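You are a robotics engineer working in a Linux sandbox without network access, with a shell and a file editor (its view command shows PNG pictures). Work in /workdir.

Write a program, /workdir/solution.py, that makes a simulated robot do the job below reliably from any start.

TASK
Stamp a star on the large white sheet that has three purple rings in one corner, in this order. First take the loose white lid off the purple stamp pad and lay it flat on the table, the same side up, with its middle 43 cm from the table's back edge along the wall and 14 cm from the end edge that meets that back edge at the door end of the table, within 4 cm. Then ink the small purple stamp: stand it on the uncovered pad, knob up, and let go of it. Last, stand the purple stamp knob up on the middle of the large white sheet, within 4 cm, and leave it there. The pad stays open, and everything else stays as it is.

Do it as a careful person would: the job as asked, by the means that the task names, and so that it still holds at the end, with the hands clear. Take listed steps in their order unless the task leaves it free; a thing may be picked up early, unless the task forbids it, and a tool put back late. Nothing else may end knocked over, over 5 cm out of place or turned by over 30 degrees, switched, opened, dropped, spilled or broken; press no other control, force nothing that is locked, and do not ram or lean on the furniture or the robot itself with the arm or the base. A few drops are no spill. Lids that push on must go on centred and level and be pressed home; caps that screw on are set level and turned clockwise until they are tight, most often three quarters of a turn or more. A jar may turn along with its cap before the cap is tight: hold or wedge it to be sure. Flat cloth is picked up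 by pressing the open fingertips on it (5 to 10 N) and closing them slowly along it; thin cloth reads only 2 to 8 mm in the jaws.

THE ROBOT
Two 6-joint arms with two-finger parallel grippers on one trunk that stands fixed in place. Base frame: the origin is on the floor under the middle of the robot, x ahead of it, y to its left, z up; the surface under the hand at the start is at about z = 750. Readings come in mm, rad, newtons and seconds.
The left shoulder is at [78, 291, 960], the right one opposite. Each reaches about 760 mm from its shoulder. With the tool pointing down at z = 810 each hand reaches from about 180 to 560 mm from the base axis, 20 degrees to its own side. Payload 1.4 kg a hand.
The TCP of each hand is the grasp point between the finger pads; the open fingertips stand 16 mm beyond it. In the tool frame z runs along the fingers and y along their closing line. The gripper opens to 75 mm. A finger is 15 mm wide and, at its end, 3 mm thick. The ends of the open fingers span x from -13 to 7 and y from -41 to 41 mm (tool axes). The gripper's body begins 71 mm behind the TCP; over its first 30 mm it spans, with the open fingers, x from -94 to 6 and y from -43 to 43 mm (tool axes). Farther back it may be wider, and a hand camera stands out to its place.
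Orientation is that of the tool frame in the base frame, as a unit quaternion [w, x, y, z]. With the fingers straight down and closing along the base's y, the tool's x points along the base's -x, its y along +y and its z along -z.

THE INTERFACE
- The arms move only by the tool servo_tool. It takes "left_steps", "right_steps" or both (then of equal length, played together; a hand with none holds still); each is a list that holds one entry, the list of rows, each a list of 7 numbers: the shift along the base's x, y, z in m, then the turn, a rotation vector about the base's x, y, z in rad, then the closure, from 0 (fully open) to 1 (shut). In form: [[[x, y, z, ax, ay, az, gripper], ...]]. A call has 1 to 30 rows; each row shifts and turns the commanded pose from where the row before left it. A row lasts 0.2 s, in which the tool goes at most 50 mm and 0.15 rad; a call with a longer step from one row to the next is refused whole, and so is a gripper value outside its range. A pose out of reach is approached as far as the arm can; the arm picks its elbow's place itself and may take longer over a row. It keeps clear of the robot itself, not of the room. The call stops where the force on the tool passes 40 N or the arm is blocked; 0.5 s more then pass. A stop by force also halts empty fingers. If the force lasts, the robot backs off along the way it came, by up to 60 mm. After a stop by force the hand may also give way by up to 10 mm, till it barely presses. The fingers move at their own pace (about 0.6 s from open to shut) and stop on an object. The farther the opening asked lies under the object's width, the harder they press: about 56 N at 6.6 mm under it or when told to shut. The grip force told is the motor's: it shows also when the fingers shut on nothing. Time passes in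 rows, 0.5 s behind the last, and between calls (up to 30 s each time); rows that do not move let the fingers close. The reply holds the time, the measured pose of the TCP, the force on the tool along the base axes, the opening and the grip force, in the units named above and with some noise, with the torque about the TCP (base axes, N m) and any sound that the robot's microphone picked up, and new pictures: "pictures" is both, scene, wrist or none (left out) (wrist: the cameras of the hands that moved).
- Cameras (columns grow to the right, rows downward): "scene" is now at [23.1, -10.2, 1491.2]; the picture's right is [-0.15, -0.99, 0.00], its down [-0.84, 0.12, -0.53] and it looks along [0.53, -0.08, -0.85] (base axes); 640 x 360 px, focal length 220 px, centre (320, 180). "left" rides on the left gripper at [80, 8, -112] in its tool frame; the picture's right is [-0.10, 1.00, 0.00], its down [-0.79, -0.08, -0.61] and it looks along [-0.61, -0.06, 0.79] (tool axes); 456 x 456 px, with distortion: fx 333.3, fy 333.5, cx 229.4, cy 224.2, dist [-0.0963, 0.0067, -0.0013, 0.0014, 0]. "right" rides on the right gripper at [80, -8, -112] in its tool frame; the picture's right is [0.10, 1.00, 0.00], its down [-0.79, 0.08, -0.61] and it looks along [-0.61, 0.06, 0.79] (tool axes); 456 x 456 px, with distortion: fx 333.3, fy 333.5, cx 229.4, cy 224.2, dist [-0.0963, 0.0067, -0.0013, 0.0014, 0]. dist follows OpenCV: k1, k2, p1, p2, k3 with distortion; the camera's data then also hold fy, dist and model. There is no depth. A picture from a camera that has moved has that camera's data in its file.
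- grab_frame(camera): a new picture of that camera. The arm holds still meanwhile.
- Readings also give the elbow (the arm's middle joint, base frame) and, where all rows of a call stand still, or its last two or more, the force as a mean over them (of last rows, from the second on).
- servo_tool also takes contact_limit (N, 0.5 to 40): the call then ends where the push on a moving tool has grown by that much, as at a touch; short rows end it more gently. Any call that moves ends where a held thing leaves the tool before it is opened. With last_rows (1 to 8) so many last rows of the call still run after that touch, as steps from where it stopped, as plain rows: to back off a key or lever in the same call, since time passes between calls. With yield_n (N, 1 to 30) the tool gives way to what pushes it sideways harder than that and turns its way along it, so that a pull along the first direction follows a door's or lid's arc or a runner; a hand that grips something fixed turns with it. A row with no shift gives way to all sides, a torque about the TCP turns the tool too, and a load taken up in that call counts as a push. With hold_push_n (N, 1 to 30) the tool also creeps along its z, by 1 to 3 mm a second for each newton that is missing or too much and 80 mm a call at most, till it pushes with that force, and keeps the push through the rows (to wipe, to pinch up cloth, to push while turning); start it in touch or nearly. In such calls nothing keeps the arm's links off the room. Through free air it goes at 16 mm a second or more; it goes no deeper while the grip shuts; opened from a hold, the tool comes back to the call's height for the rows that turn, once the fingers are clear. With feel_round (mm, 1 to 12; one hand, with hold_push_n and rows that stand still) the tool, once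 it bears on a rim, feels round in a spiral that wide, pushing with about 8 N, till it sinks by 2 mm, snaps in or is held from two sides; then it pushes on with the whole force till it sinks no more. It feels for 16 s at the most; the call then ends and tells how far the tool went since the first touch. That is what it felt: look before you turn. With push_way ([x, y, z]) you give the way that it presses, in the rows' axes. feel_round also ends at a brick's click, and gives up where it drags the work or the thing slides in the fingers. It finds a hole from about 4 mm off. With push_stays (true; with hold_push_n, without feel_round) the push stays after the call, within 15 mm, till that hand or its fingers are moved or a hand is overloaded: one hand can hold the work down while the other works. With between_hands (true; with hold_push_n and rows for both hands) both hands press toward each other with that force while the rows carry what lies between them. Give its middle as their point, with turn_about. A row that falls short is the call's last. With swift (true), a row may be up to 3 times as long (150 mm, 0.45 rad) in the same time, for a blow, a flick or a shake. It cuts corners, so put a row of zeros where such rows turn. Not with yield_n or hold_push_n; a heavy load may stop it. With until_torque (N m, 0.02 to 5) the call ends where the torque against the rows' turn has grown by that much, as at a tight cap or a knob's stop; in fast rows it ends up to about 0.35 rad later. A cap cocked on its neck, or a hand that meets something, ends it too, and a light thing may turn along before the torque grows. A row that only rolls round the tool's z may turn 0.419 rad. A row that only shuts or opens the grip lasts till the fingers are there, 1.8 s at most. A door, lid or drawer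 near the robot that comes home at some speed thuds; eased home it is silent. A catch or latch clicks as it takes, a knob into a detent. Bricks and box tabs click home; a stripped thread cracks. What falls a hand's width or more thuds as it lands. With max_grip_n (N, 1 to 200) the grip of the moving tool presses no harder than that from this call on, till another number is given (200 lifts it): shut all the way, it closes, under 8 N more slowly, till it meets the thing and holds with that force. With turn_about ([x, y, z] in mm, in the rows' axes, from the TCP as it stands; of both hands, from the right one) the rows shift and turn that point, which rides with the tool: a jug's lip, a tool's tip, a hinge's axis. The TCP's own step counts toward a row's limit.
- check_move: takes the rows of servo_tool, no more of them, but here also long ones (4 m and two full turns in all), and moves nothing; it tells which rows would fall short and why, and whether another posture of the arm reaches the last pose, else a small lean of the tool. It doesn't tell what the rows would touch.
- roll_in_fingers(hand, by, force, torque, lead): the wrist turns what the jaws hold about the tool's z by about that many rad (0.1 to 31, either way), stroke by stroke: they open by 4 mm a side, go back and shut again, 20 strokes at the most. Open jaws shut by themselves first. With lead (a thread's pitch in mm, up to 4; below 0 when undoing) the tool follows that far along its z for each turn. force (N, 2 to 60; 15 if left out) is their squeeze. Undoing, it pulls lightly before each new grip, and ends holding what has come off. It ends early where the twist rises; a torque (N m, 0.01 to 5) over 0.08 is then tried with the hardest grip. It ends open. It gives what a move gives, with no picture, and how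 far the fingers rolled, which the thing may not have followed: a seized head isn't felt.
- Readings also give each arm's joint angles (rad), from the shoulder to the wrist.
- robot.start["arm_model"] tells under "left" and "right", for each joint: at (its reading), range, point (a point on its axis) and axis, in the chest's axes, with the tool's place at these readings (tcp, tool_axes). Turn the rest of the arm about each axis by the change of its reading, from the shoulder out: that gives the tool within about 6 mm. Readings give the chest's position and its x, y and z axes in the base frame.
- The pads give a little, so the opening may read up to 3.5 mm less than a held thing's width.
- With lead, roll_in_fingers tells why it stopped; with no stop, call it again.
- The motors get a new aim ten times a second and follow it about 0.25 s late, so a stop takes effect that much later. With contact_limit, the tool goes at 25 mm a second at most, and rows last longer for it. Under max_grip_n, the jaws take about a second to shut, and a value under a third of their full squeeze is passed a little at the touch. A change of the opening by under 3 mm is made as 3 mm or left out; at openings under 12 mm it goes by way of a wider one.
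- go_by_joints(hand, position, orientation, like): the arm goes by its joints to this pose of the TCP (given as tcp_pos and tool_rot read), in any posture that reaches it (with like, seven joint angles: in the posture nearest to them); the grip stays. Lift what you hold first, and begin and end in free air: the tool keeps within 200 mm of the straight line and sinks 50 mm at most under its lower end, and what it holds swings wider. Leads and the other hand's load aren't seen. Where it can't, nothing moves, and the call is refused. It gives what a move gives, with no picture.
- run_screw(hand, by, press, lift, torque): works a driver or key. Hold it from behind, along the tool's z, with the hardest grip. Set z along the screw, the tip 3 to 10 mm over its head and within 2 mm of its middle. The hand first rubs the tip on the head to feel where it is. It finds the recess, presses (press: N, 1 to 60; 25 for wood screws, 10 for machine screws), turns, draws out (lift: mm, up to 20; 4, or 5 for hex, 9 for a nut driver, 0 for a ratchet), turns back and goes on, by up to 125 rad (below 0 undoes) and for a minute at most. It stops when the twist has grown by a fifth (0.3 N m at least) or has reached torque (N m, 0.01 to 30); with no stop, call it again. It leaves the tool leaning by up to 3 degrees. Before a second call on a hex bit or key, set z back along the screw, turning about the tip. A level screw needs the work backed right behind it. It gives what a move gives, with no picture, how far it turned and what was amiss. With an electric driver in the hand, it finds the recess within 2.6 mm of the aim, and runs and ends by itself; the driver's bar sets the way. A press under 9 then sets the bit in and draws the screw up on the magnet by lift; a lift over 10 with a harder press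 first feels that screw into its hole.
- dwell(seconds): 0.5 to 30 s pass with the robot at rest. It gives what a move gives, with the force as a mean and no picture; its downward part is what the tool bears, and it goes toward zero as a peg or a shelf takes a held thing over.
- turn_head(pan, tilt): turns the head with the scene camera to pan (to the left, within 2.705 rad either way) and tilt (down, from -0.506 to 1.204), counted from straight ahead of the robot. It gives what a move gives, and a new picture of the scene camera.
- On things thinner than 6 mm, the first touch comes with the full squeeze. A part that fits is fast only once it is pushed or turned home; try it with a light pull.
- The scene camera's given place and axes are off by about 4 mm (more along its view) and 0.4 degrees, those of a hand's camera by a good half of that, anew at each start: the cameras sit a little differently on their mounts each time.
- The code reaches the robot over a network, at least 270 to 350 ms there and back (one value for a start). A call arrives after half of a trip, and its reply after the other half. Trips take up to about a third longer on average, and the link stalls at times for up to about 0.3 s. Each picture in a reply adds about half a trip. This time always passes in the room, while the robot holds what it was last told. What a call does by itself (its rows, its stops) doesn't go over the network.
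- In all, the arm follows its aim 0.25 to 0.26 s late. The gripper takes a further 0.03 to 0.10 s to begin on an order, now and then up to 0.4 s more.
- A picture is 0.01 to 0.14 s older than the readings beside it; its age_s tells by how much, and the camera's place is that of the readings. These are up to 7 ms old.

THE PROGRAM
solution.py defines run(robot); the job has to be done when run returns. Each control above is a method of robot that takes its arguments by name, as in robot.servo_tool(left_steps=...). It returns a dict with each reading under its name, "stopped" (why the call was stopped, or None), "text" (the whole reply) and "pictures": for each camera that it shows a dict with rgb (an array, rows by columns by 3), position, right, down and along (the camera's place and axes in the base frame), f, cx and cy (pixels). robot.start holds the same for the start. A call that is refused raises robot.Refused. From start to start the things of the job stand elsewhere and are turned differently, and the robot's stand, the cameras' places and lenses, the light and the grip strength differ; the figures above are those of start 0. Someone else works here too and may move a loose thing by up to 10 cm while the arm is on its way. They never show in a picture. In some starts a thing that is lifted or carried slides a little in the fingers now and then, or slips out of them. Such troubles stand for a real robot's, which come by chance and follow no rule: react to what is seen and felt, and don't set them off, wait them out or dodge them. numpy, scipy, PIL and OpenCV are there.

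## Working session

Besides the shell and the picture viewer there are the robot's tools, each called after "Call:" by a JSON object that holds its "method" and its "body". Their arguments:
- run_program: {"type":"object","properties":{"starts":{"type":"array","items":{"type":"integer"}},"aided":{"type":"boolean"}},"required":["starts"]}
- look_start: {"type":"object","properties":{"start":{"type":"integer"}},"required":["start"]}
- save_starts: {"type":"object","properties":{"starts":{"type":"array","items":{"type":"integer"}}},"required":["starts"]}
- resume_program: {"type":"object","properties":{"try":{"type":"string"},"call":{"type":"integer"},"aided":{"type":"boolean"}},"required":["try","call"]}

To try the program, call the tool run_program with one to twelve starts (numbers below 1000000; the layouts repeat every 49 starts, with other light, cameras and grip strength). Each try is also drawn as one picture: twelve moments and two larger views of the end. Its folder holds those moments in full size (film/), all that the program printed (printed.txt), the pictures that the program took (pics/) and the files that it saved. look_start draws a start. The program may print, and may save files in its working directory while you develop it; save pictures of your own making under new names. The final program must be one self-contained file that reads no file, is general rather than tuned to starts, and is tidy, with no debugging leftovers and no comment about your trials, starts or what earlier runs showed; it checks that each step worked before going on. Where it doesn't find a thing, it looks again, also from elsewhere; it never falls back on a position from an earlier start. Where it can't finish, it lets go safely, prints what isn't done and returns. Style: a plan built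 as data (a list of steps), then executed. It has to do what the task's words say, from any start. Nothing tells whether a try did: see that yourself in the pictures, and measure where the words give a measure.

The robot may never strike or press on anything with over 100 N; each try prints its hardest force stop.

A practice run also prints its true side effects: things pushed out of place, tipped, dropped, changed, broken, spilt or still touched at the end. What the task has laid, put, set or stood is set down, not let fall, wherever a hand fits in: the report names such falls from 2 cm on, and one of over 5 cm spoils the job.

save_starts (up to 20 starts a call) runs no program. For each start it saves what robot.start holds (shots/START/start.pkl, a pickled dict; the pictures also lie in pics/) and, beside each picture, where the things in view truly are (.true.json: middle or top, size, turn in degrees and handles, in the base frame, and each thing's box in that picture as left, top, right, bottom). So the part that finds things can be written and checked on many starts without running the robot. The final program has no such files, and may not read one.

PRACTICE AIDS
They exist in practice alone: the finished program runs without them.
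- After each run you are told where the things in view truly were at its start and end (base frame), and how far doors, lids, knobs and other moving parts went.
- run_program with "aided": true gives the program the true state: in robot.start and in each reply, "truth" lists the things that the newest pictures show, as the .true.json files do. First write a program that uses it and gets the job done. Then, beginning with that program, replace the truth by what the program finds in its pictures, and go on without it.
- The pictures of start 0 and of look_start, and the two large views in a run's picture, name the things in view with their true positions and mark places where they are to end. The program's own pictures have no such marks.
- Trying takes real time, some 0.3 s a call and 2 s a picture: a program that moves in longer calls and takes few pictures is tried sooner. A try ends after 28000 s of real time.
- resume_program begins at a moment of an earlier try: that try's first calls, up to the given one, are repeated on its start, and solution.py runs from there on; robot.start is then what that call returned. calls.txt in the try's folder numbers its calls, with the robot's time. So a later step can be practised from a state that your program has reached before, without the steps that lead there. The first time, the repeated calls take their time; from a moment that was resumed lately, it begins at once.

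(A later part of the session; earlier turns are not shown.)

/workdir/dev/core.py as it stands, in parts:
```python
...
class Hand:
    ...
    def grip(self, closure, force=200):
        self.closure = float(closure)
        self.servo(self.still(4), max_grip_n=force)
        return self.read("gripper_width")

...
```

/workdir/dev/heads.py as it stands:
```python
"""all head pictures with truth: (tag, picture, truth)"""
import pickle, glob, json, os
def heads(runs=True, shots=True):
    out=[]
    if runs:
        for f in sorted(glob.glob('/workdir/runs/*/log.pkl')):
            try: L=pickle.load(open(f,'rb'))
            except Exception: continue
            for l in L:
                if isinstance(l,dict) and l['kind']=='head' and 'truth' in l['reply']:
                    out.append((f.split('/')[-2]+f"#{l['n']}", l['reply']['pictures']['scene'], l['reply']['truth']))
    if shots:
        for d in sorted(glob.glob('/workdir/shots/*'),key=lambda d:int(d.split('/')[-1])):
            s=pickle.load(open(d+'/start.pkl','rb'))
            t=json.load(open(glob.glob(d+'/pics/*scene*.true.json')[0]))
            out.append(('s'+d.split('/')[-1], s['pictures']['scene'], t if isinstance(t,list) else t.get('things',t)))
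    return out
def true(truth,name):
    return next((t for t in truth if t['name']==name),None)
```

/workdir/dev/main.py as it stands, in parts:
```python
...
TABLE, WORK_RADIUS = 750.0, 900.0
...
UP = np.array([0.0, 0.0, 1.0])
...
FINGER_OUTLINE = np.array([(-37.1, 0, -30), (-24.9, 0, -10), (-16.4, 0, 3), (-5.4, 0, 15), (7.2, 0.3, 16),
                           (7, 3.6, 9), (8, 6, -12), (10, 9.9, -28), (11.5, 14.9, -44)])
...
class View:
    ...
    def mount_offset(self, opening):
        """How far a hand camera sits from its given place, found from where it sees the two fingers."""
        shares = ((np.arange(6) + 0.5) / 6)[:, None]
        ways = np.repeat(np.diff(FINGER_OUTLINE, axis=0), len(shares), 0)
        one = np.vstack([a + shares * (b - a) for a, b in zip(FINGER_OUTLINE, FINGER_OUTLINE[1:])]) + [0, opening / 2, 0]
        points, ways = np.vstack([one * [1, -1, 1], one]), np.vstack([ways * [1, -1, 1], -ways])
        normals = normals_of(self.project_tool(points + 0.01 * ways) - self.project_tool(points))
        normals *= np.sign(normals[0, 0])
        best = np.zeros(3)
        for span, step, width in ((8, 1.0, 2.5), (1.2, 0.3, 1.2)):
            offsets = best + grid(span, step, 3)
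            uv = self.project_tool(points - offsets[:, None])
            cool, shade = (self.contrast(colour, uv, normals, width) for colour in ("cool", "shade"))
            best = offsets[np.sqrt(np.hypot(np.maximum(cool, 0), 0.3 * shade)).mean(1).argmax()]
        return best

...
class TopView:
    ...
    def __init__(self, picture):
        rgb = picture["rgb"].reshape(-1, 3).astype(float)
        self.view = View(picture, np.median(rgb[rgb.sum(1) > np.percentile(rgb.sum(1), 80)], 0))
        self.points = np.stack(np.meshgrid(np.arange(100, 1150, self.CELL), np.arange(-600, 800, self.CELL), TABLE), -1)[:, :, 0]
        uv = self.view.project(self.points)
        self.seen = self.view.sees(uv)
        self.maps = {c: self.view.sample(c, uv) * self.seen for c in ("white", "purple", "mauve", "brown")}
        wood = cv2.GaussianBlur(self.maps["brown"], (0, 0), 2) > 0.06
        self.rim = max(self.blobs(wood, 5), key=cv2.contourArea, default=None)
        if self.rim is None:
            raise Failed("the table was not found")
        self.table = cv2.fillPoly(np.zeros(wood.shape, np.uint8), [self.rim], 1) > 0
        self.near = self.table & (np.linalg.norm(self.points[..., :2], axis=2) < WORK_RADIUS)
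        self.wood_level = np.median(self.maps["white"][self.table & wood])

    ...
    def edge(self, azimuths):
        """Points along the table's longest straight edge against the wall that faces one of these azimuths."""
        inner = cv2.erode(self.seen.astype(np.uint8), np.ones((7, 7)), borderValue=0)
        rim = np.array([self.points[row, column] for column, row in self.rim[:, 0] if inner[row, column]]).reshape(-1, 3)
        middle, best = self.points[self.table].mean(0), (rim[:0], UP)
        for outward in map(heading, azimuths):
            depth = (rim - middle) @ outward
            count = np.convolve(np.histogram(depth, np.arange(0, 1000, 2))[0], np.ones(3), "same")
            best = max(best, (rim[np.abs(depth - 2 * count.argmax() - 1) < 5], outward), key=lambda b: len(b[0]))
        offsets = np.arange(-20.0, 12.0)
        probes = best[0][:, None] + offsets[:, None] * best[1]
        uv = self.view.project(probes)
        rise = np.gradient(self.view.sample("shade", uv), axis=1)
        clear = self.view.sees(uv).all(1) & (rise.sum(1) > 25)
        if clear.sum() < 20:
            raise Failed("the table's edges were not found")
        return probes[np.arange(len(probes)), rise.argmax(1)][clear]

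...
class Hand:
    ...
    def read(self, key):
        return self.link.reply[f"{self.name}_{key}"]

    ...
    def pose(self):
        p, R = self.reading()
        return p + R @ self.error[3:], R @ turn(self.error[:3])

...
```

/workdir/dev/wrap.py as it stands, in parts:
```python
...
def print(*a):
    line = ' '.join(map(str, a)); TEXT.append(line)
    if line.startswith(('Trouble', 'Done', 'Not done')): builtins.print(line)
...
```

```bash
cd /workdir; sed -n 330,900p dev/main.py
```

```text
        uv = self.view.project(probes)
        rise = np.gradient(self.view.sample("shade", uv), axis=1)
        clear = self.view.sees(uv).all(1) & (rise.sum(1) > 25)
        if clear.sum() < 20:
            raise Failed("the table's edges were not found")
        return probes[np.arange(len(probes)), rise.argmax(1)][clear]

    def corner(self):
        """The table's corner at the door end, the left one when facing the wall, and the azimuth toward the wall."""
        back = self.edge(np.arange(-80, 80, 0.5))
        normal = np.linalg.svd(back[:, :2] - back[:, :2].mean(0), full_matrices=False)[2][1]
        azimuth = azimuth_of(normal * np.sign(normal[0]))
        end = self.edge([azimuth + 90])
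        to_wall, to_door = heading(azimuth), heading(azimuth + 90)
        return np.median(back @ to_wall) * to_wall + np.median(end @ to_door) * to_door + TABLE * UP, azimuth

    def rectangle(self, name, mask, size, height):
        """The thing where the mask best fills a rectangle of this size and leaves a band around it empty."""
        half, mask = int(np.hypot(*size) / 4 / self.CELL) + 4, mask.astype(np.float32)
        mask, near, points = cv2.blur(mask, (3, 3))[::2, ::2], self.near[::2, ::2], self.points[::2, ::2].reshape(-1, 3)
        cells = 2 * self.CELL * grid(half, 1, 2).reshape(2 * half + 1, -1, 2)
        best, thing = 0.65, None
        for yaw in range(-90, 90, 3):
            outside = (np.abs(cells @ turn(yaw * UP)[:2, :2]) - np.array(size) / 2).max(-1)
            inner, band = np.clip(0.5 - outside / 5, 0, 1), np.clip(1 - np.abs(outside - 8) / 8, 0, 1)
            score = cv2.filter2D(mask, -1, inner / inner.sum() - band / band.sum()) * near
            if score.max() > best:
                best, thing = score.max(), Thing(name, self.lowered(points[score.argmax()], height), yaw)
        self.scores = {**getattr(self, "scores", {}), name: best}
        return thing

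    def stamp(self, lid):
        """The clearest mauve spot that is wider than the pad's rim and narrower than the pad."""
        mauve = cv2.GaussianBlur(self.maps["mauve"].astype(np.float32), (0, 0), 1)
        spots = cv2.GaussianBlur(opened(mauve, 9) - opened(mauve, 19), (0, 0), 2.5) * self.near
        if lid:
            spots *= ~lid.holds(self.points, -14)
        if spots.max() < 0.55 * self.wood_level:
            return None
        peak = self.points.reshape(-1, 3)[spots.argmax()]
        weights = spots ** 2 * (np.linalg.norm(self.points - peak, axis=2) < 20)
        return Thing("stamp", self.lowered(np.tensordot(weights, self.points, 2) / weights.sum(), 12))

    def things(self):
        white, purple = self.maps["white"], self.maps["purple"]
        bright = white > np.sqrt(self.wood_level * np.percentile(white[self.table], 97))
        bright &= purple < 0.25 * white
        sheet, lid = self.rectangle("sheet", bright, (302, 215), 0), self.rectangle("lid", bright, (98, 62), 11)
        pad = self.rectangle("pad", (purple > 0.18 * self.wood_level) & ~bright, (100, 68), 8)
        if sheet:
            self.view.fit({thing: STANDING for thing in (sheet, lid, pad) if thing}, (0, 0), reaches=(2, 1.5, 1.5))
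        return {thing.name: thing for thing in (sheet, lid, pad, self.stamp(lid)) if thing}


# ---------------------------------------------------------------- the robot

class Link:
    """Calls the robot and keeps its newest readings."""

    def __init__(self, robot):
        self.robot, self.reply = robot, robot.start

    def call(self, control, **arguments):
        try:
            self.reply = getattr(self.robot, control)(**arguments)
        except self.robot.Refused as refusal:
            raise Failed(f"{control} was refused: {refusal}") from refusal
        return self.reply

    def picture(self, camera):
        return self.robot.grab_frame(camera=camera)["pictures"][camera]


class Hand:
    """One arm. Its poses are true ones: the readings corrected by the error that its camera has shown."""
    JOINTS = [0, 1, 3, 4, 5, 6]
    SLACK = np.array([3, 11, 5, 5, 3, 4]) / 1000   # by so many rad a joint's aim must lead before it moves

    def __init__(self, link, name):
        self.link, self.name = link, name
        self.error, self.lead, self.closure, self.parked, self.load = np.zeros(6), np.zeros(6), 0.0, False, None
        start = link.robot.start
        model, chest = start["arm_model"][name], np.array(start["chest position"])
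        self.at, self.limits, points, axes = (np.array(model[k])[self.JOINTS] for k in ("at", "range", "point", "axis"))
        self.points, self.axes = points + chest, axes / np.linalg.norm(axes, axis=1, keepdims=True)
        self.home = np.array(model["tcp"]) + chest, Rotation.from_matrix(np.array(model["tool_axes"]).T).as_matrix()
        picture = start["pictures"][name]
        rows, columns = picture["rgb"].shape[:2]
        gripper = picture["rgb"][int(0.88 * rows):int(0.97 * rows), columns // 3:2 * columns // 3]
        self.grey = gripper.reshape(-1, 3).mean(0)
        self.mount = View(picture, self.grey, self.reading()).mount_offset(self.opening)

    def read(self, key):
        return self.link.reply[f"{self.name}_{key}"]

    @property
    def opening(self):
        return self.read("gripper_width")

    @property
    def push(self):
        """The upward force on the tool, the joints' friction included."""
        return self.link.reply.get(f"{self.name}_mean force", self.read("contact_force"))[2]

    def reading(self):
        w, x, y, z = self.read("tool_rot")
        return np.array(self.read("tcp_pos")), Rotation.from_quat([x, y, z, w]).as_matrix()

    def pose(self):
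        p, R = self.reading()
        return p + R @ self.error[3:], R @ turn(self.error[:3])

    def as_read(self, p, R):
        R = R @ turn(self.error[:3]).T
        return p - R @ self.error[3:], R

    def bearing(self, point):
        return azimuth_of(point - self.points[0])

    def chain(self, q):
        """The tool's pose at these joint angles, and how it moves with each joint."""
        rot, shift, points, axes = np.eye(3), np.zeros(3), [], []
        for point, axis, angle in zip(self.points, self.axes, q - self.at):
            points.append(rot @ point + shift)
            axes.append(rot @ axis)
            joint = turn(np.degrees(angle) * axis)
            shift, rot = shift + rot @ (point - joint @ point), rot @ joint
        tcp, axes = rot @ self.home[0] + shift, np.array(axes)
        return (tcp, rot @ self.home[1]), np.vstack([np.cross(axes, tcp - np.array(points)).T, axes.T])

    def jacobian(self):
        return self.chain(np.array(self.read("joint angles"))[self.JOINTS])[1]

    def elbow_bend(self, p, R):
        """The elbow's bend in rad with the tool at this pose; 0 if that is out of reach."""
        q, weights = self.at.copy(), np.repeat([1, 200], 3)
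        for _ in range(40):
            pose, jacobian = self.chain(q)
            miss, jacobian = weights * gap(pose, self.as_read(p, R)), weights[:, None] * jacobian
            if np.linalg.norm(miss) < 0.3:
                return q[2]
            step = np.linalg.solve(jacobian.T @ jacobian + 25 * np.eye(6), jacobian.T @ miss)
            q = np.clip(q + step * min(1, 0.3 / np.abs(step).max()), *self.limits.T)
        return 0.0

    def send(self, steps, opening=None, **options):
        """Run these rows (mm and rad), then set the jaws to the opening. Fails if stopped or if the load is gone."""
        rows = [[*map(float, np.r_[step[:3] / 1000, step[3:]]), self.closure] for step in steps]
        if opening is not None:
            self.closure = closure_for(opening)
            rows += [[0.0] * 6 + [self.closure]] * 6
        self.parked = False
        stopped = self.link.call("servo_tool", **{f"{self.name}_steps": [rows]}, **options)["stopped"]
        if self.load and not self.has(self.load):
            name, self.load = self.load.name, None
            raise Failed(f"the {name} slipped out of the fingers")
        if stopped:
            self.lead = np.zeros(6)
            raise Failed(f"the {self.name} hand was stopped: {stopped}")

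    def servo(self, way, shares):
        """Go this way, a share of it in each row, and stand still. A first row takes up the joints' slack in the
        direction of the move."""
        before, jacobian = self.reading(), self.jacobian()
        turns, slack = np.linalg.solve(jacobian, np.c_[way, self.lead]).T
        lead = jacobian @ np.where(np.abs(turns) > 0.002, self.SLACK * np.sign(turns), slack)
        self.send([lead - self.lead, *np.outer(shares, way), *np.zeros((2, 6))])
        missing, jacobian = way - gap(before, self.reading()), self.jacobian()
        self.lead = jacobian @ np.clip(np.linalg.solve(jacobian, lead + missing), -self.SLACK, self.SLACK)

    def has(self, thing):
        least, most = GRIPS[thing.name].widths
        return least < self.opening < most

    def move(self, p, R, pace=30.0):
        """Go straight to a pose, by up to `pace` mm a row, easing in and out."""
        way = gap(self.reading(), self.as_read(p, R))
        count = int(min(np.ceil(max(np.linalg.norm(way[:3]) / pace, np.linalg.norm(way[3:]) / 0.09)) + 1, 27))
        weights = np.minimum(np.minimum(np.arange(count) + 1, count - np.arange(count)), 2.0)
        self.servo(way, weights / weights.sum())

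    def settle(self, p, R, within, pace=8.0):
        """Move again and again by what is missing, since the soft joints stop short."""
        for _ in range(6):
            missing = gap(self.pose(), (p, R))
            if np.linalg.norm(missing[:3]) < within and np.linalg.norm(missing[3:]) < 0.025:
                return
            self.move(p, R, pace)
            if self.push > 12:
                raise Failed(f"the {self.name} hand bears on something")

    def stand_load(self, height, opening):
        """Creep down to just over the height at which the load stands, then touch down and open in one call,
        because paper creeps away under a thing that is pressed on it."""
        for _ in range(10):
            over = self.pose()[0][2] - height
            if over < 5:
                break
            self.servo(max(2, over / 4) * DOWN, [1])
        self.load = None
        self.send([np.clip(self.pose()[0][2] - height + 1, 0, 6) * DOWN, 0 * DOWN], opening)

    def withdraw(self):
        """Lift the open hand off what stands between its fingers, and up over everything on the table."""
        for height, pace in ((50, 8), (110, 15)):
            p, R = self.pose()
            if p[2] < TABLE + height - 10:
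                back = 0.4 * (height - 50) * heading(self.bearing(p))
                self.move(np.r_[p[:2], TABLE + height] - back, R, pace)

    def park(self):
        """Swing the hand aside, out of the head's view."""
        if not self.parked:
            self.withdraw()
            side, self.closure = 1 if self.name == "left" else -1, 0.0
            self.move(np.array([230, side * 520, TABLE + 250]), tool_axes(side * 50, 0), pace=35)
            self.parked = True

    def view(self):
        view = View(self.link.picture(self.name), self.grey, self.reading(), self.mount)
        view.hide_gripper(self.opening)
        view.error = self.error
        return view

    def look(self, freedom, doubt, span=0):
        """Take a picture and fit the things and the hand's error to it. Gives how well each thing matched."""
        view = self.view()
        if self.load and self.load not in freedom:
            for hull in view.hulls(self.load):
                view.hide(hull)
        matched = view.fit(freedom, doubt, span)
        if max(matched.values()) > 0.5:
            self.error = view.error
        return matched


# ---------------------------------------------------------------- grips

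def lid_grip(hand, lid, lean):
    """The tool's pose on the lid. Along one long side the pad lies bare, so the jaws take the lid's near end wall,
    turned a little so that the finger on that side bears on the wall's corner and stands off the pad."""
    side = 1 if lid.axes[:, 0] @ (lid.foot - hand.points[0]) > 0 else -1
    azimuth = lid.yaw + (10 if side > 0 else 170)
    R = tool_axes(azimuth, lean)
    corner = lid.place([-46 * side, 31.5, 0])
    p = corner - 6.5 * heading(azimuth) - 32.7 * side * heading(azimuth + 90)
    p[2] = max(corner[2] + 2.2, TABLE + 3.5) - (R @ FINGERTIP)[2]
    return p, R


def stamp_grip(hand, stamp, lean):
    """The tool's pose on the stamp's knob, leaning no more than keeps the hand's camera off the table."""
    azimuth = hand.bearing(stamp.foot)
    while True:
        R = tool_axes(azimuth, lean)
        p = stamp.foot + 14.5 * UP - R @ FINGERTIP + 1.0 * heading(azimuth)
        if (p + R @ CAMERA)[2] > CAMERA_LOWEST:
            return p, R
        lean -= 1


# A stage of the approach: its height over the grip, its tolerance, the jaws' opening, and whether to look from there.
Stage = namedtuple("Stage", "height within opening looking")
Grip = namedtuple("Grip", "pose force widths stages")
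GRIPS = {
    "lid": Grip(lid_grip, 14, (56, 70), [Stage(45, 8, 75, True), Stage(20, 3.5, 75, True), Stage(0, 2.4, 75, True)]),
    "stamp": Grip(stamp_grip, 25, (8, 19), [Stage(45, 8, 52, True), Stage(20, 5, 52, True), Stage(0, 3.2, 38, False)]),
}


def least_lean(hand, *things):
    """The least lean with which the hand can hold each of these, and lift it, with its elbow still bent."""
    for lean in range(28, 63, 2):
        poses = (GRIPS[thing.name].pose(hand, thing, lean) for thing in things)
        if all(hand.elbow_bend(p + 20 * UP, R) > np.interp(lean, [42, 56, 62], [0.95, 0.6, 0.35]) for p, R in poses):
            return lean
    return np.inf


# ---------------------------------------------------------------- the job

class Scene:
    """What the head knows: where the things stand, and where they are to go."""

    def __init__(self, link, hands):
        self.link, self.hands = link, hands
        self.things, self.corner, self.to_wall = {}, None, None
        self.gazes, self.gaze = deque([(0.15, 0.9), (0.4, 0.95), (-0.1, 0.85), (0.15, 1.05)]), None

    def top_view(self):
        if self.gaze != self.gazes[0]:
            self.link.call("turn_head", pan=self.gazes[0][0], tilt=self.gazes[0][1])
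            self.gaze = self.gazes[0]
        return TopView(self.link.picture("scene"))

    def survey(self):
        """With the hands aside, find everything anew, turning the head elsewhere while something is missing."""
        for hand in self.hands:
            hand.park()
        for _ in self.gazes.copy():
            try:
                return self.find(self.top_view())
            except Failed as failure:
                trouble = failure
                self.gazes.rotate(-1)
        raise trouble

    def find(self, top):
        if self.corner is None:
            self.corner, self.to_wall = top.corner()
        self.things = top.things()
        lid, pad, stamp = (self.things.get(name) for name in ("lid", "pad", "stamp"))
        if lid and not pad and apart(lid.foot, self.lid_place().foot) > 60:
            self.things["pad"] = Thing("pad", lid.foot, lid.yaw)
            lid.foot[2] += LID_ON_PAD
        if stamp and pad and pad.holds(top.lowered(stamp.foot, INK_HEIGHT), 3):
            stamp.foot = top.lowered(stamp.foot, INK_HEIGHT) + INK_HEIGHT * UP
        for name in SHAPES:
            if name not in self.things:
                raise Failed(f"the {name} was not found")

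    def lid_place(self):
        foot = self.corner - LID_FROM_BACK_EDGE * heading(self.to_wall) - LID_FROM_END_EDGE * heading(self.to_wall + 90)
        yaw = self.to_wall - 90
        return Thing("lid", foot, yaw if self.things["lid"].axes[:, 0] @ heading(yaw) > 0 else yaw + 180)

    def ink_place(self):
        """On the ink; toward the right shoulder where the pad is a long reach for the hand that takes the stamp on."""
        pad, shoulder = self.things["pad"], self.hands[1].points[0]
        way = np.sign((shoulder - pad.foot) @ pad.axes) * np.interp(apart(shoulder, pad.foot), [620, 690], [0, 1])
        return Thing("stamp", pad.place([19 * way[0], 6 * way[1], INK_HEIGHT]))

    def sheet_place(self):
        return Thing("stamp", self.things["sheet"].foot)

    def lid_is_laid(self):
        return apart(self.things["lid"].foot, self.lid_place().foot) < 25

    def stamp_is_on_pad(self):
        return self.things["pad"].holds(self.things["stamp"].foot, 10)

    def stamp_is_on_sheet(self):
        return apart(self.things["stamp"].foot, self.things["sheet"].foot) < 32


class Transfer:
    """One try at a step: its methods are the actions that the plan lists."""

    def __init__(self, scene, step):
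        self.scene, self.step, self.grip = scene, step, GRIPS[step.thing]
        self.thing, self.pad, self.sheet = (scene.things[name] for name in (step.thing, "pad", "sheet"))
        self.hand = min(scene.hands, key=lambda hand: least_lean(hand, self.thing, self.target))
        self.freedom, self.lean, self.hold, self.origin, self.level = STANDING, None, None, None, None

    @property
    def target(self):
        return self.step.target(self.scene)

    def landmarks(self):
        """The sheet steadies the hand's fit, unless the camera is so low that it shows as a mere sliver."""
        p, R = self.hand.pose()
        return {self.sheet: FIXED} if (p + R @ CAMERA)[2] > TABLE + 45 else {}

    def sight(self):
        """Find the thing anew in the hand's camera, searching more widely if it is not where it was."""
        freedom = {**self.landmarks(), self.thing: self.freedom}
        if self.thing.name == "stamp" and self.pad.holds(self.thing.foot):
            freedom[self.pad] = STANDING
        if self.hand.look(freedom, (0.8, 4), 21)[self.thing.name] < 0.55:
            if self.hand.look({self.thing: self.freedom}, (0, 0), 45)[self.thing.name] < 0.7:
                raise Failed(f"the {self.thing.name} is not where it was seen")

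    def inspect(self):
        """Look at the thing from above, with the fingers leaning clear of it. The sheet tells the hand's error."""
        aim = self.thing.foot + 0.25 * (self.sheet.foot - self.thing.foot) * (self.thing.name == "stamp")
        azimuth, back = self.hand.bearing(aim), min(110, apart(aim, self.hand.points[0]) - 280)
        self.hand.closure = closure_for(self.grip.stages[0].opening)
        self.hand.move(aim + 115 * UP - back * heading(azimuth), tool_axes(azimuth, 16 + back / 6))
        self.hand.look({self.sheet: FIXED}, (4, 10), 105)
        if self.hand.look({self.sheet: FIXED}, (4, 10), 30)["sheet"] < 0.6:
            self.hand.error = np.zeros(6)
            raise Failed("the sheet is not where it was seen")

    def orient_lid(self):
        """The head cannot tell the lid's long sides apart, nor whether it is propped on the pad; the hand can."""
        view, guesses = self.hand.view(), []
        for freedom, height, bonus in ((STANDING, self.thing.foot[2], 0.1), (PROPPED, TABLE + 7, 0)):
            for yaw in (self.thing.yaw, self.thing.yaw + 180):
                lid, view.error = Thing("lid", [*self.thing.foot[:2], height], yaw), self.hand.error
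                view.fit({lid: freedom}, (0, 0), 45)
                guesses.append((view.fit({self.sheet: FIXED, lid: freedom}, (0.8, 4))["lid"] + bonus, lid, freedom))
        _, lid, self.freedom = max(guesses, key=lambda guess: guess[0])
        self.thing.foot, self.thing.axes = lid.foot, lid.axes

    def approach(self):
        """Close in on the thing in stages."""
        self.lean = least_lean(self.hand, self.thing, self.target)
        if self.lean == np.inf:
            raise Failed(f"the {self.thing.name} or its place is out of reach")
        for height, within, opening, looking in self.grip.stages:
            self.hand.closure = closure_for(opening)
            for _ in range(3):
                p, R = self.grip.pose(self.hand, self.thing, self.lean)
                self.hand.settle(p + height * UP, R, within, pace=20 if height > 40 else 8)
                if looking:
                    self.sight()
                miss = np.linalg.norm(self.grip.pose(self.hand, self.thing, self.lean)[0] + height * UP - self.hand.pose()[0])
                if miss < 1.5 * within:
                    break
            if miss > within + 4:
                raise Failed(f"the {self.hand.name} hand does not get to the {self.thing.name}")

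    def take(self):
        """Grip the thing and lift it just clear of what lies on its way."""
        self.hand.send([], opening=0, max_grip_n=self.grip.force)
        if not self.hand.has(self.thing):
            raise Failed(f"the fingers did not get hold of the {self.thing.name}")
        self.hand.load, self.origin = self.thing, Thing(self.thing.name, self.thing.foot, self.thing.yaw)
        p, R = self.hand.pose()
        self.hold = (self.thing.foot - p) @ R * [1, self.thing.name == "lid", 1]
        stamp, way = self.scene.things["stamp"], np.linspace(self.thing.foot, self.target.foot, 12)
        in_the_way = stamp is not self.thing and min(apart(stamp.foot, point) for point in way) < 70
        self.level = TABLE + (36 if in_the_way else 22)
        self.hand.settle(p + (self.level - self.thing.foot[2]) * UP, R, 4.0, pace=6)

    def sight_load(self):
        """Look at the held thing, which may have slid in the fingers."""
        p, R = self.hand.pose()
        self.thing.foot = p + R @ self.hold
        if self.hand.look({self.thing: HELD}, (0, 0), 12)[self.thing.name] > 0.6:
            self.hold = (self.thing.foot - p) @ R

    def check_pad_stayed(self):
        if self.freedom is STANDING and self.origin.foot[2] > TABLE:
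            self.pad.foot, self.pad.axes = self.origin.foot - LID_ON_PAD * UP, self.origin.axes
            if self.hand.look({**self.landmarks(), self.pad: STANDING}, (0.7, 3), 12)["pad"] < 0.4:
                raise Failed("the pad did not stay on the table")

    def pose_on(self, place):
        """The tool's pose with the held thing standing at this place."""
        R = self.grip.pose(self.hand, place, self.lean)[1]
        return place.foot - R @ self.hold, R

    def carry(self, place=None):
        """Carry to over the place, in short legs so that the load keeps its height."""
        place = place or self.target
        (p0, R0), (p, R) = self.hand.pose(), self.pose_on(place)
        p[2] += self.level - place.foot[2]
        way, legs = gap((p0, R0), (p, R)), int(apart(p, p0) / 80) + 1
        for share in np.arange(1, legs + 1) / legs:
            self.hand.move(p0 + share * way[:3], turn(np.degrees(share * way[3:])) @ R0, pace=14)

    def aim_at_pad(self):
        for _ in range(3):
            self.sight_load()
            if self.hand.look({self.pad: STANDING}, (0.7, 3), 60)["pad"] < 0.55:
                raise Failed("the pad is not where it was seen")
            if apart(self.pose_on(self.target)[0], self.hand.pose()[0]) < 8:
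                return
            self.carry()

    def aim_at_sheet(self):
        for _ in range(3):
            if self.scene.top_view().view.fit({self.sheet: STANDING}, (0, 0), span=33)["sheet"] < 0.35:
                raise Failed("the sheet is not where it was seen")
            if apart(self.pose_on(self.target)[0], self.hand.pose()[0]) < 12:
                break
            self.carry()
        self.sight_load()
        if self.landmarks():
            self.hand.look(self.landmarks(), (0.7, 3))

    def set_down(self, place=None):
        """Stand the held thing at the place, let go and lift the hand off."""
        place = place or self.target
        p, R = self.pose_on(place)
        self.hand.settle(p + 9 * UP, R, 3.5, pace=6)
        self.hand.stand_load(p[2], self.grip.stages[-1].opening)
        self.hand.withdraw()

    def abandon(self):
        """Put back what is held, or else set it down where it is, and leave the jaws open."""
        opening = self.grip.stages[-1].opening
        if self.hand.load:
            with suppress(Failed):
                self.carry(self.origin)
                self.set_down(self.origin)
        if self.hand.load:
            with suppress(Failed):
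                self.hand.stand_load(TABLE - (self.hand.pose()[1] @ self.hold)[2], opening)
        self.hand.load = None
        if self.hand.opening < opening - 3:
            self.hand.send([], opening)


# The head checks a step's result (`holds`), and then the hand's camera does (`checks`), which shows that the stamp
# is upright. A lasting step has to hold at the end too; any other only has to have held once.
Step = namedtuple("Step", "words thing target actions holds checks lasting")
FETCH_STAMP = [Transfer.inspect, Transfer.sight, Transfer.approach, Transfer.take]
PLAN = [
    Step("lay the lid on the table", "lid", Scene.lid_place,
         [Transfer.inspect, Transfer.orient_lid, Transfer.sight, Transfer.approach, Transfer.take,
          Transfer.sight_load, Transfer.check_pad_stayed, Transfer.carry, Transfer.set_down],
         holds=Scene.lid_is_laid, checks=[], lasting=True),
    Step("stand the stamp on the pad", "stamp", Scene.ink_place,
         [*FETCH_STAMP, Transfer.carry, Transfer.aim_at_pad, Transfer.set_down],
         holds=Scene.stamp_is_on_pad, checks=[Transfer.inspect, Transfer.sight], lasting=False),
    Step("stand the stamp on the sheet", "stamp", Scene.sheet_place,
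         [*FETCH_STAMP, Transfer.carry, Transfer.aim_at_sheet, Transfer.set_down],
         holds=Scene.stamp_is_on_sheet, checks=[Transfer.inspect, Transfer.sight], lasting=True),
]
ROUNDS = 20


def steps_left(scene, done):
    """The plan from the first step that is not done, or whose result has not lasted."""
    for number, step in enumerate(PLAN):
        if step.words not in done or (step.lasting and not step.holds(scene)):
            return PLAN[number:]
    return []


def work_at(step, scene):
    """Check the step if the head sees its result, else carry it out. Tells whether it is known to be done."""
    transfer, holds = Transfer(scene, step), step.holds(scene)
    try:
        for action in step.checks if holds else step.actions:
            action(transfer)
    except Failed:
        transfer.abandon()
        raise
    return holds


def run(robot):
    link = Link(robot)
    scene = Scene(link, [Hand(link, "left"), Hand(link, "right")])
    left, done = PLAN, set()
    for rounds_left in range(ROUNDS, -1, -1):
        try:
            scene.survey()
            left = steps_left(scene, done)
            if not left or not rounds_left:
                break
            done.discard(left[0].words)
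            if work_at(left[0], scene):
                done.add(left[0].words)
        except Failed as failure:
            print(f"Trouble at '{left[0].words}': {failure}")
            scene.gazes.rotate(-1)
    print("Not done: " + "; ".join(step.words for step in left) if left else "Done.")
```

```bash
cd /workdir; cp dev/main.py dev/main_v4b.py; sed -i '/self.scores = /d' dev/main.py; awk 'length > 120 {print FILENAME": "FNR": "length}' dev/main.py; python3 -m pyflakes dev/main.py 2>&1 | head; python3 - <<'E'
import ast,collections
src=open('/workdir/dev/main.py').read()
t=ast.parse(src)
defs=[]
for n in ast.walk(t):
    if isinstance(n,(ast.FunctionDef,ast.ClassDef)): defs.append(n.name)
for n in t.body:
    if isinstance(n,ast.Assign):
        for x in ast.walk(n.targets[0]):
            if isinstance(x,ast.Name): defs.append(x.id)
    if isinstance(n,(ast.Import,ast.ImportFrom)):
        defs+= [a.asname or a.name for a in n.names]
uses=collections.Counter()
for n in ast.walk(t):
    if isinstance(n,ast.Name) and isinstance(n.ctx,ast.Load): uses[n.id]+=1
    if isinstance(n,ast.Attribute) and isinstance(n.ctx,ast.Load): uses[n.attr]+=1
print('unused',[d for d in defs if not uses[d]])
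st={n.attr for n in ast.walk(t) if isinstance(n,ast.Attribute) and isinstance(n.ctx,ast.Store)}
print('attrs stored never loaded',[a for a in st if not uses[a]])
E
cat dev/mk.sh; cat dev/wrap.py; cat dev/sum.py
```

```text
dev/main.py: 172: 121
dev/main.py: 298: 129
dev/main.py: 322: 121
dev/main.py: 735: 126
python3.13: No module named pyflakes
unused ['run', '__init__', '__init__', '__init__', '__init__', '__init__', '__init__', '__init__']
attrs stored never loaded []
#!/bin/sh
cd /workdir; cat dev/main.py dev/wrap.py | sed "s/^SPY = False/SPY = ${1:-False}/" > solution.py; python3 -c "import ast;ast.parse(open('/workdir/solution.py').read())"


# ======== development wrapper ========
import pickle, copy, time
np.set_printoptions(precision=1, suppress=True, linewidth=220)
LOG = []
import builtins
TEXT = []
def print(*a):
    line = ' '.join(map(str, a)); TEXT.append(line)
    if line.startswith(('Trouble', 'Done', 'Not done')): builtins.print(line)
SPY = False
def _tr(reply):
    return ' '.join(f"{t['name'].split()[-1]}{[int(v) for v in t['centre'][:2]]}z{t['foot_top_z'][0]:.0f}y{t['yaw']:.0f}t{t['tilt']}" for t in reply.get('truth', []) if "tilt" in t and t["name"] in ("star stamp", "stamp pad", "stamp pad lid")) + ''.join(f" sheet{[int(v) for v in t['centre'][:2]]}" for t in reply.get('truth', []) if t["name"] == "stamped sheet")
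def _th(t):
    return f"{t.name}{t.foot}y{t.yaw:.1f}t{np.degrees(np.arccos(min(1,t.axes[2,2]))):.0f}"
_call = Link.call
def call(self, control, **a):
    if SPY and control == 'servo_tool': a['pictures'] = 'scene'
    r = _call(self, control, **a)
    LOG.append(dict(kind='call', n=getattr(self, 'n', 0) + 1, control=control, args=a, reply={k: v for k, v in r.items() if k != 'pictures'}))
    self.n = getattr(self, 'n', 0) + 1
    if control == 'servo_tool':
        h = 'left' if 'left_steps' in a else 'right'
        rows = np.array(a[h + '_steps'][0])
        print(f"  #{self.n} t{r['t']} {h[0]} d{rows[:,:3].sum(0)*1000} at{np.array(r[h+'_tcp_pos'])} F{np.array(r.get(h+'_mean force',r[h+'_contact_force']))} w{r[h+'_gripper_width']} g{r[h+'_grasp_force']} el{r[h+'_joint angles'][3]:.2f} cam{(np.array(r[h+'_tcp_pos'])+Rotation.from_quat(np.roll(r[h+'_tool_rot'],-1)).apply(CAMERA))[2]:.0f}", _tr(r) if SPY else '', r['stopped'] or '', [l for l in r['text'].split('\n') if 'sound' in l or 'heard' in l or 'short' in l] or '')
    return r
Link.call = call
def picture(self, camera):
    self.shot = self.robot.grab_frame(camera=camera); Link.one = self
    self.n = getattr(self, 'n', 0) + 1
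    return self.shot['pictures'][camera]
Link.picture = picture
_fit = View.fit
def fit(self, freedom, doubt, span=0, **k):
    self.before = ([(t.name, t.foot.copy(), t.axes.copy(), f) for t, f in freedom.items()], self.error.copy(), doubt, span)
    m = _fit(self, freedom, doubt, span, **k)
    View.last = (self, list(freedom), m)
    if self.size[0] > 500 and span:
        print('HEADFIT', m, _th(list(freedom)[0]), '|', _tr(Link.one.shot)); LOG.append(dict(kind='headfit', n=Link.one.n, reply=Link.one.shot, before=self.before))
    return m
View.fit = fit
def _draw(rgb, v, things, name):
    im = rgb[..., ::-1].copy()
    for t in things:
        for u in v.outline(t, things)[1]: im[int(round(u[1])), int(round(u[0]))] = (0, 255, 0)
    cv2.imwrite(name, im)
_look = Hand.look
def look(self, freedom, doubt, span=0):
    try:
        return _look(self, freedom, doubt, span)
    finally:
        _logged(self)
def _logged(self):
    v, things, m = View.last; r = {**self.link.reply, **self.link.shot}
    print(f"LOOK #{self.link.n} {self.name[0]} err{v.error} tcp{self.pose()[0]}", ' '.join(f"{_th(t)}q{m[t.name]:.2f}" if t.name != 'sheet' else f"sh{m[t.name]:.2f}" for t in things), '|', _tr(r))
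    LOG.append(dict(kind='look', n=self.link.n, hand=self.name, reply=r, grey=self.grey, mount=self.mount, before=v.before))
    _draw(r['pictures'][self.name]['rgb'], v, things, f"v{self.link.n:03d}_{self.name[0]}.png")
Hand.look = look
_find = Scene.find
def find(self, top):
    try:
        _find(self, top)
    finally:
        LOG.append(dict(kind='head', n=self.link.n, reply=self.link.shot))
        print(f"SURVEY #{self.link.n}", ' '.join(_th(t) for t in self.things.values()), 'goal', self.lid_place().foot if 'lid' in self.things else None, '|', _tr(self.link.shot))
Scene.find = find
def _traced(f):
    def g(t):
        print('==', f.__name__, t.hand.name, t.lean)
        f(t)
        if f.__name__ == 'orient_lid': print('   lid', _th(t.thing), 'propped' if t.freedom is PROPPED else 'flat')
        if f.__name__ == 'aim_at_sheet': print('   sheet', _th(t.sheet))
    return g
PLAN = [s._replace(actions=[_traced(a) for a in s.actions], checks=[_traced(a) for a in s.checks]) for s in PLAN]
_lower = Hand.stand_load
def lower(self, height, opening):
    print('   stand at read z', round(height + self.reading()[0][2] - self.pose()[0][2], 1)); _lower(self, height, opening)
Hand.stand_load = lower
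_run = run
def run(robot):
    LOG.append(dict(kind='start', n=0, reply=robot.start))
    try:
        _run(robot)
    finally:
        pickle.dump(LOG, open('log.pkl', 'wb')); open('log.txt', 'w').write('\n'.join(TEXT) + '\n')
"""one paragraph per run: troubles, truth changes"""
import sys,re,glob
for d in sys.argv[1:]:
    L=open(d+'/log.txt').read().split('\n')
    print('##',d, [l for l in L if l.startswith(('Done','Not done','Traceback'))])
    for i,l in enumerate(L):
        if l.startswith('Trouble') or 'Error' in l: print('   ',i,l[:160])
```

```bash
cd /workdir; python3 - <<'E'
p='/workdir/dev/main.py'
s=open(p).read()
def rep(a,b):
    global s
    assert s.count(a)==1,a
    s=s.replace(a,b)
rep('''        one = np.vstack([a + shares * (b - a) for a, b in zip(FINGER_OUTLINE, FINGER_OUTLINE[1:])]) + [0, opening / 2, 0]
''','''        corners = FINGER_OUTLINE + [0, opening / 2, 0]
        one = np.vstack([a + shares * (b - a) for a, b in zip(corners, corners[1:])])
''')
rep('''        self.points = np.stack(np.meshgrid(np.arange(100, 1150, self.CELL), np.arange(-600, 800, self.CELL), TABLE), -1)[:, :, 0]
''','''        xs, ys = np.arange(100, 1150, self.CELL), np.arange(-600, 800, self.CELL)
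        self.points = np.stack(np.meshgrid(xs, ys, TABLE), -1)[:, :, 0]
''')
rep('''            best = max(best, (rim[np.abs(depth - 2 * count.argmax() - 1) < 5], outward), key=lambda b: len(b[0]))
''','''            best = max(best, (rim[np.abs(depth - 2 * count.argmax() - 1) < 5], outward), key=lambda b: len(b[0]))
''')
rep('''                miss = np.linalg.norm(self.grip.pose(self.hand, self.thing, self.lean)[0] + height * UP - self.hand.pose()[0])
''','''                p, _ = self.grip.pose(self.hand, self.thing, self.lean)
                miss = np.linalg.norm(p + height * UP - self.hand.pose()[0])
''')
open(p,'w').write(s)
E
awk 'length > 120 {print FILENAME": "FNR": "length": "$0}' dev/main.py
```

```text
dev/main.py: 324: 121:         rim = np.array([self.points[row, column] for column, row in self.rim[:, 0] if inner[row, column]]).reshape(-1, 3)
```

```bash
cd /workdir; python3 - <<'E'
p='/workdir/dev/main.py'
s=open(p).read()
def rep(a,b):
    global s
    assert s.count(a)==1,a
    s=s.replace(a,b)
rep('''        rim = np.array([self.points[row, column] for column, row in self.rim[:, 0] if inner[row, column]]).reshape(-1, 3)
''','''        columns, rows = self.rim[:, 0].T
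        rim = self.points[rows, columns][inner[rows, columns] > 0]
''')
open(p,'w').write(s)
E
cat dev/testhead.py | head -60; timeout 500 python3 dev/testhead.py 2>&1 | tail -15
```

```text
import sys,time; sys.path.insert(0,'/workdir/dev')
from heads import *
from main import *
cv2.setNumThreads(1)
np.set_printoptions(precision=0,suppress=True)
names={'lid':'stamp pad lid','pad':'stamp pad','stamp':'star stamp','sheet':'stamped sheet'}
def one(h):
    tag,p,tr=h
    sc=Scene(None,None); T=None
    try: T=TopView(p); sc.find(T); msg=''
    except Failed as f: msg=str(f)
    row='';worst=0;D={}
    for k,n in names.items():
        t=true(tr,n)
        if t and k in sc.things:
            d=sc.things[k].foot[:2]-np.array(t['centre'][:2]); D[k]=d
            y=(sc.things[k].yaw-t['yaw']+90)%180-90 if k in('lid','pad') else 0
            row+=f' {k}{d}'+(f'y{y:.0f}' if abs(y)>2.5 else ''); worst=max(worst,np.linalg.norm(d-D.get('lid')) if 'lid' in D else 99, abs(y)*3)
    sco=getattr(T,'scores',{})
    return tag,row,msg,worst,sco
if __name__=='__main__':
    from multiprocessing import Pool
    H=[h for h in heads(shots='-s' in sys.argv) if not h[0].startswith(('008','009','010','011')) and not (h[0].startswith('013_start11') and int(h[0].split('#')[1])>137)]
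    only=[a for a in sys.argv[1:] if a[0]!='-']
    if only: H=[h for h in H if h[0].startswith(tuple(only))]
    t=time.time(); R=Pool(2).map(one,H); bad=0
    for tag,row,msg,worst,sco in R:
        if msg or worst>12 or '-v' in sys.argv: print(tag.ljust(16),row,msg,{k:round(float(v),2) for k,v in sco.items()}); bad+=1
    print(bad,'of',len(H),round((time.time()-t)*2/len(H),1),'s each')
    for k in ('sheet','lid','pad'): print(k,np.sort([round(float(r[4][k])*100) for r in R if k in r[4] and r[4][k]>0.55])[:12])
014_start11#26    lid[12.  6.]y5 pad[-49.  14.]y-6 stamp[2. 3.] sheet[6. 2.]  {}
014_start11#47    lid[11.  6.]y4 pad[-50.  14.]y-7 stamp[4. 3.] sheet[7. 4.]  {}
015_start10#26    lid[5. 5.] pad[-24.  17.]y-4 stamp[-4.  6.] sheet[1. 4.]  {}
016_start14#26    lid[2. 6.]y3 pad[-62.  15.] stamp[-9.  6.] sheet[-5.  5.]  {}
016_start22#88    lid[ 4. -1.] pad[ 6. -2.] sheet[ 4. -5.] the stamp was not found {}
017_start26#29    lid[5. 3.] pad[18.  9.]y88 stamp[-5.  2.] sheet[-2.  1.]  {}
6 of 434 1.3 s each
sheet []
lid []
pad []
```

```bash
cd /workdir; cp dev/main.py solution.py; cp dev/main.py dev/main_v5.py; python3 -c "import ast;ast.parse(open('solution.py').read());print('ok')"; grep -n "truth\|pickle\|open(" solution.py
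```

```text
ok
```

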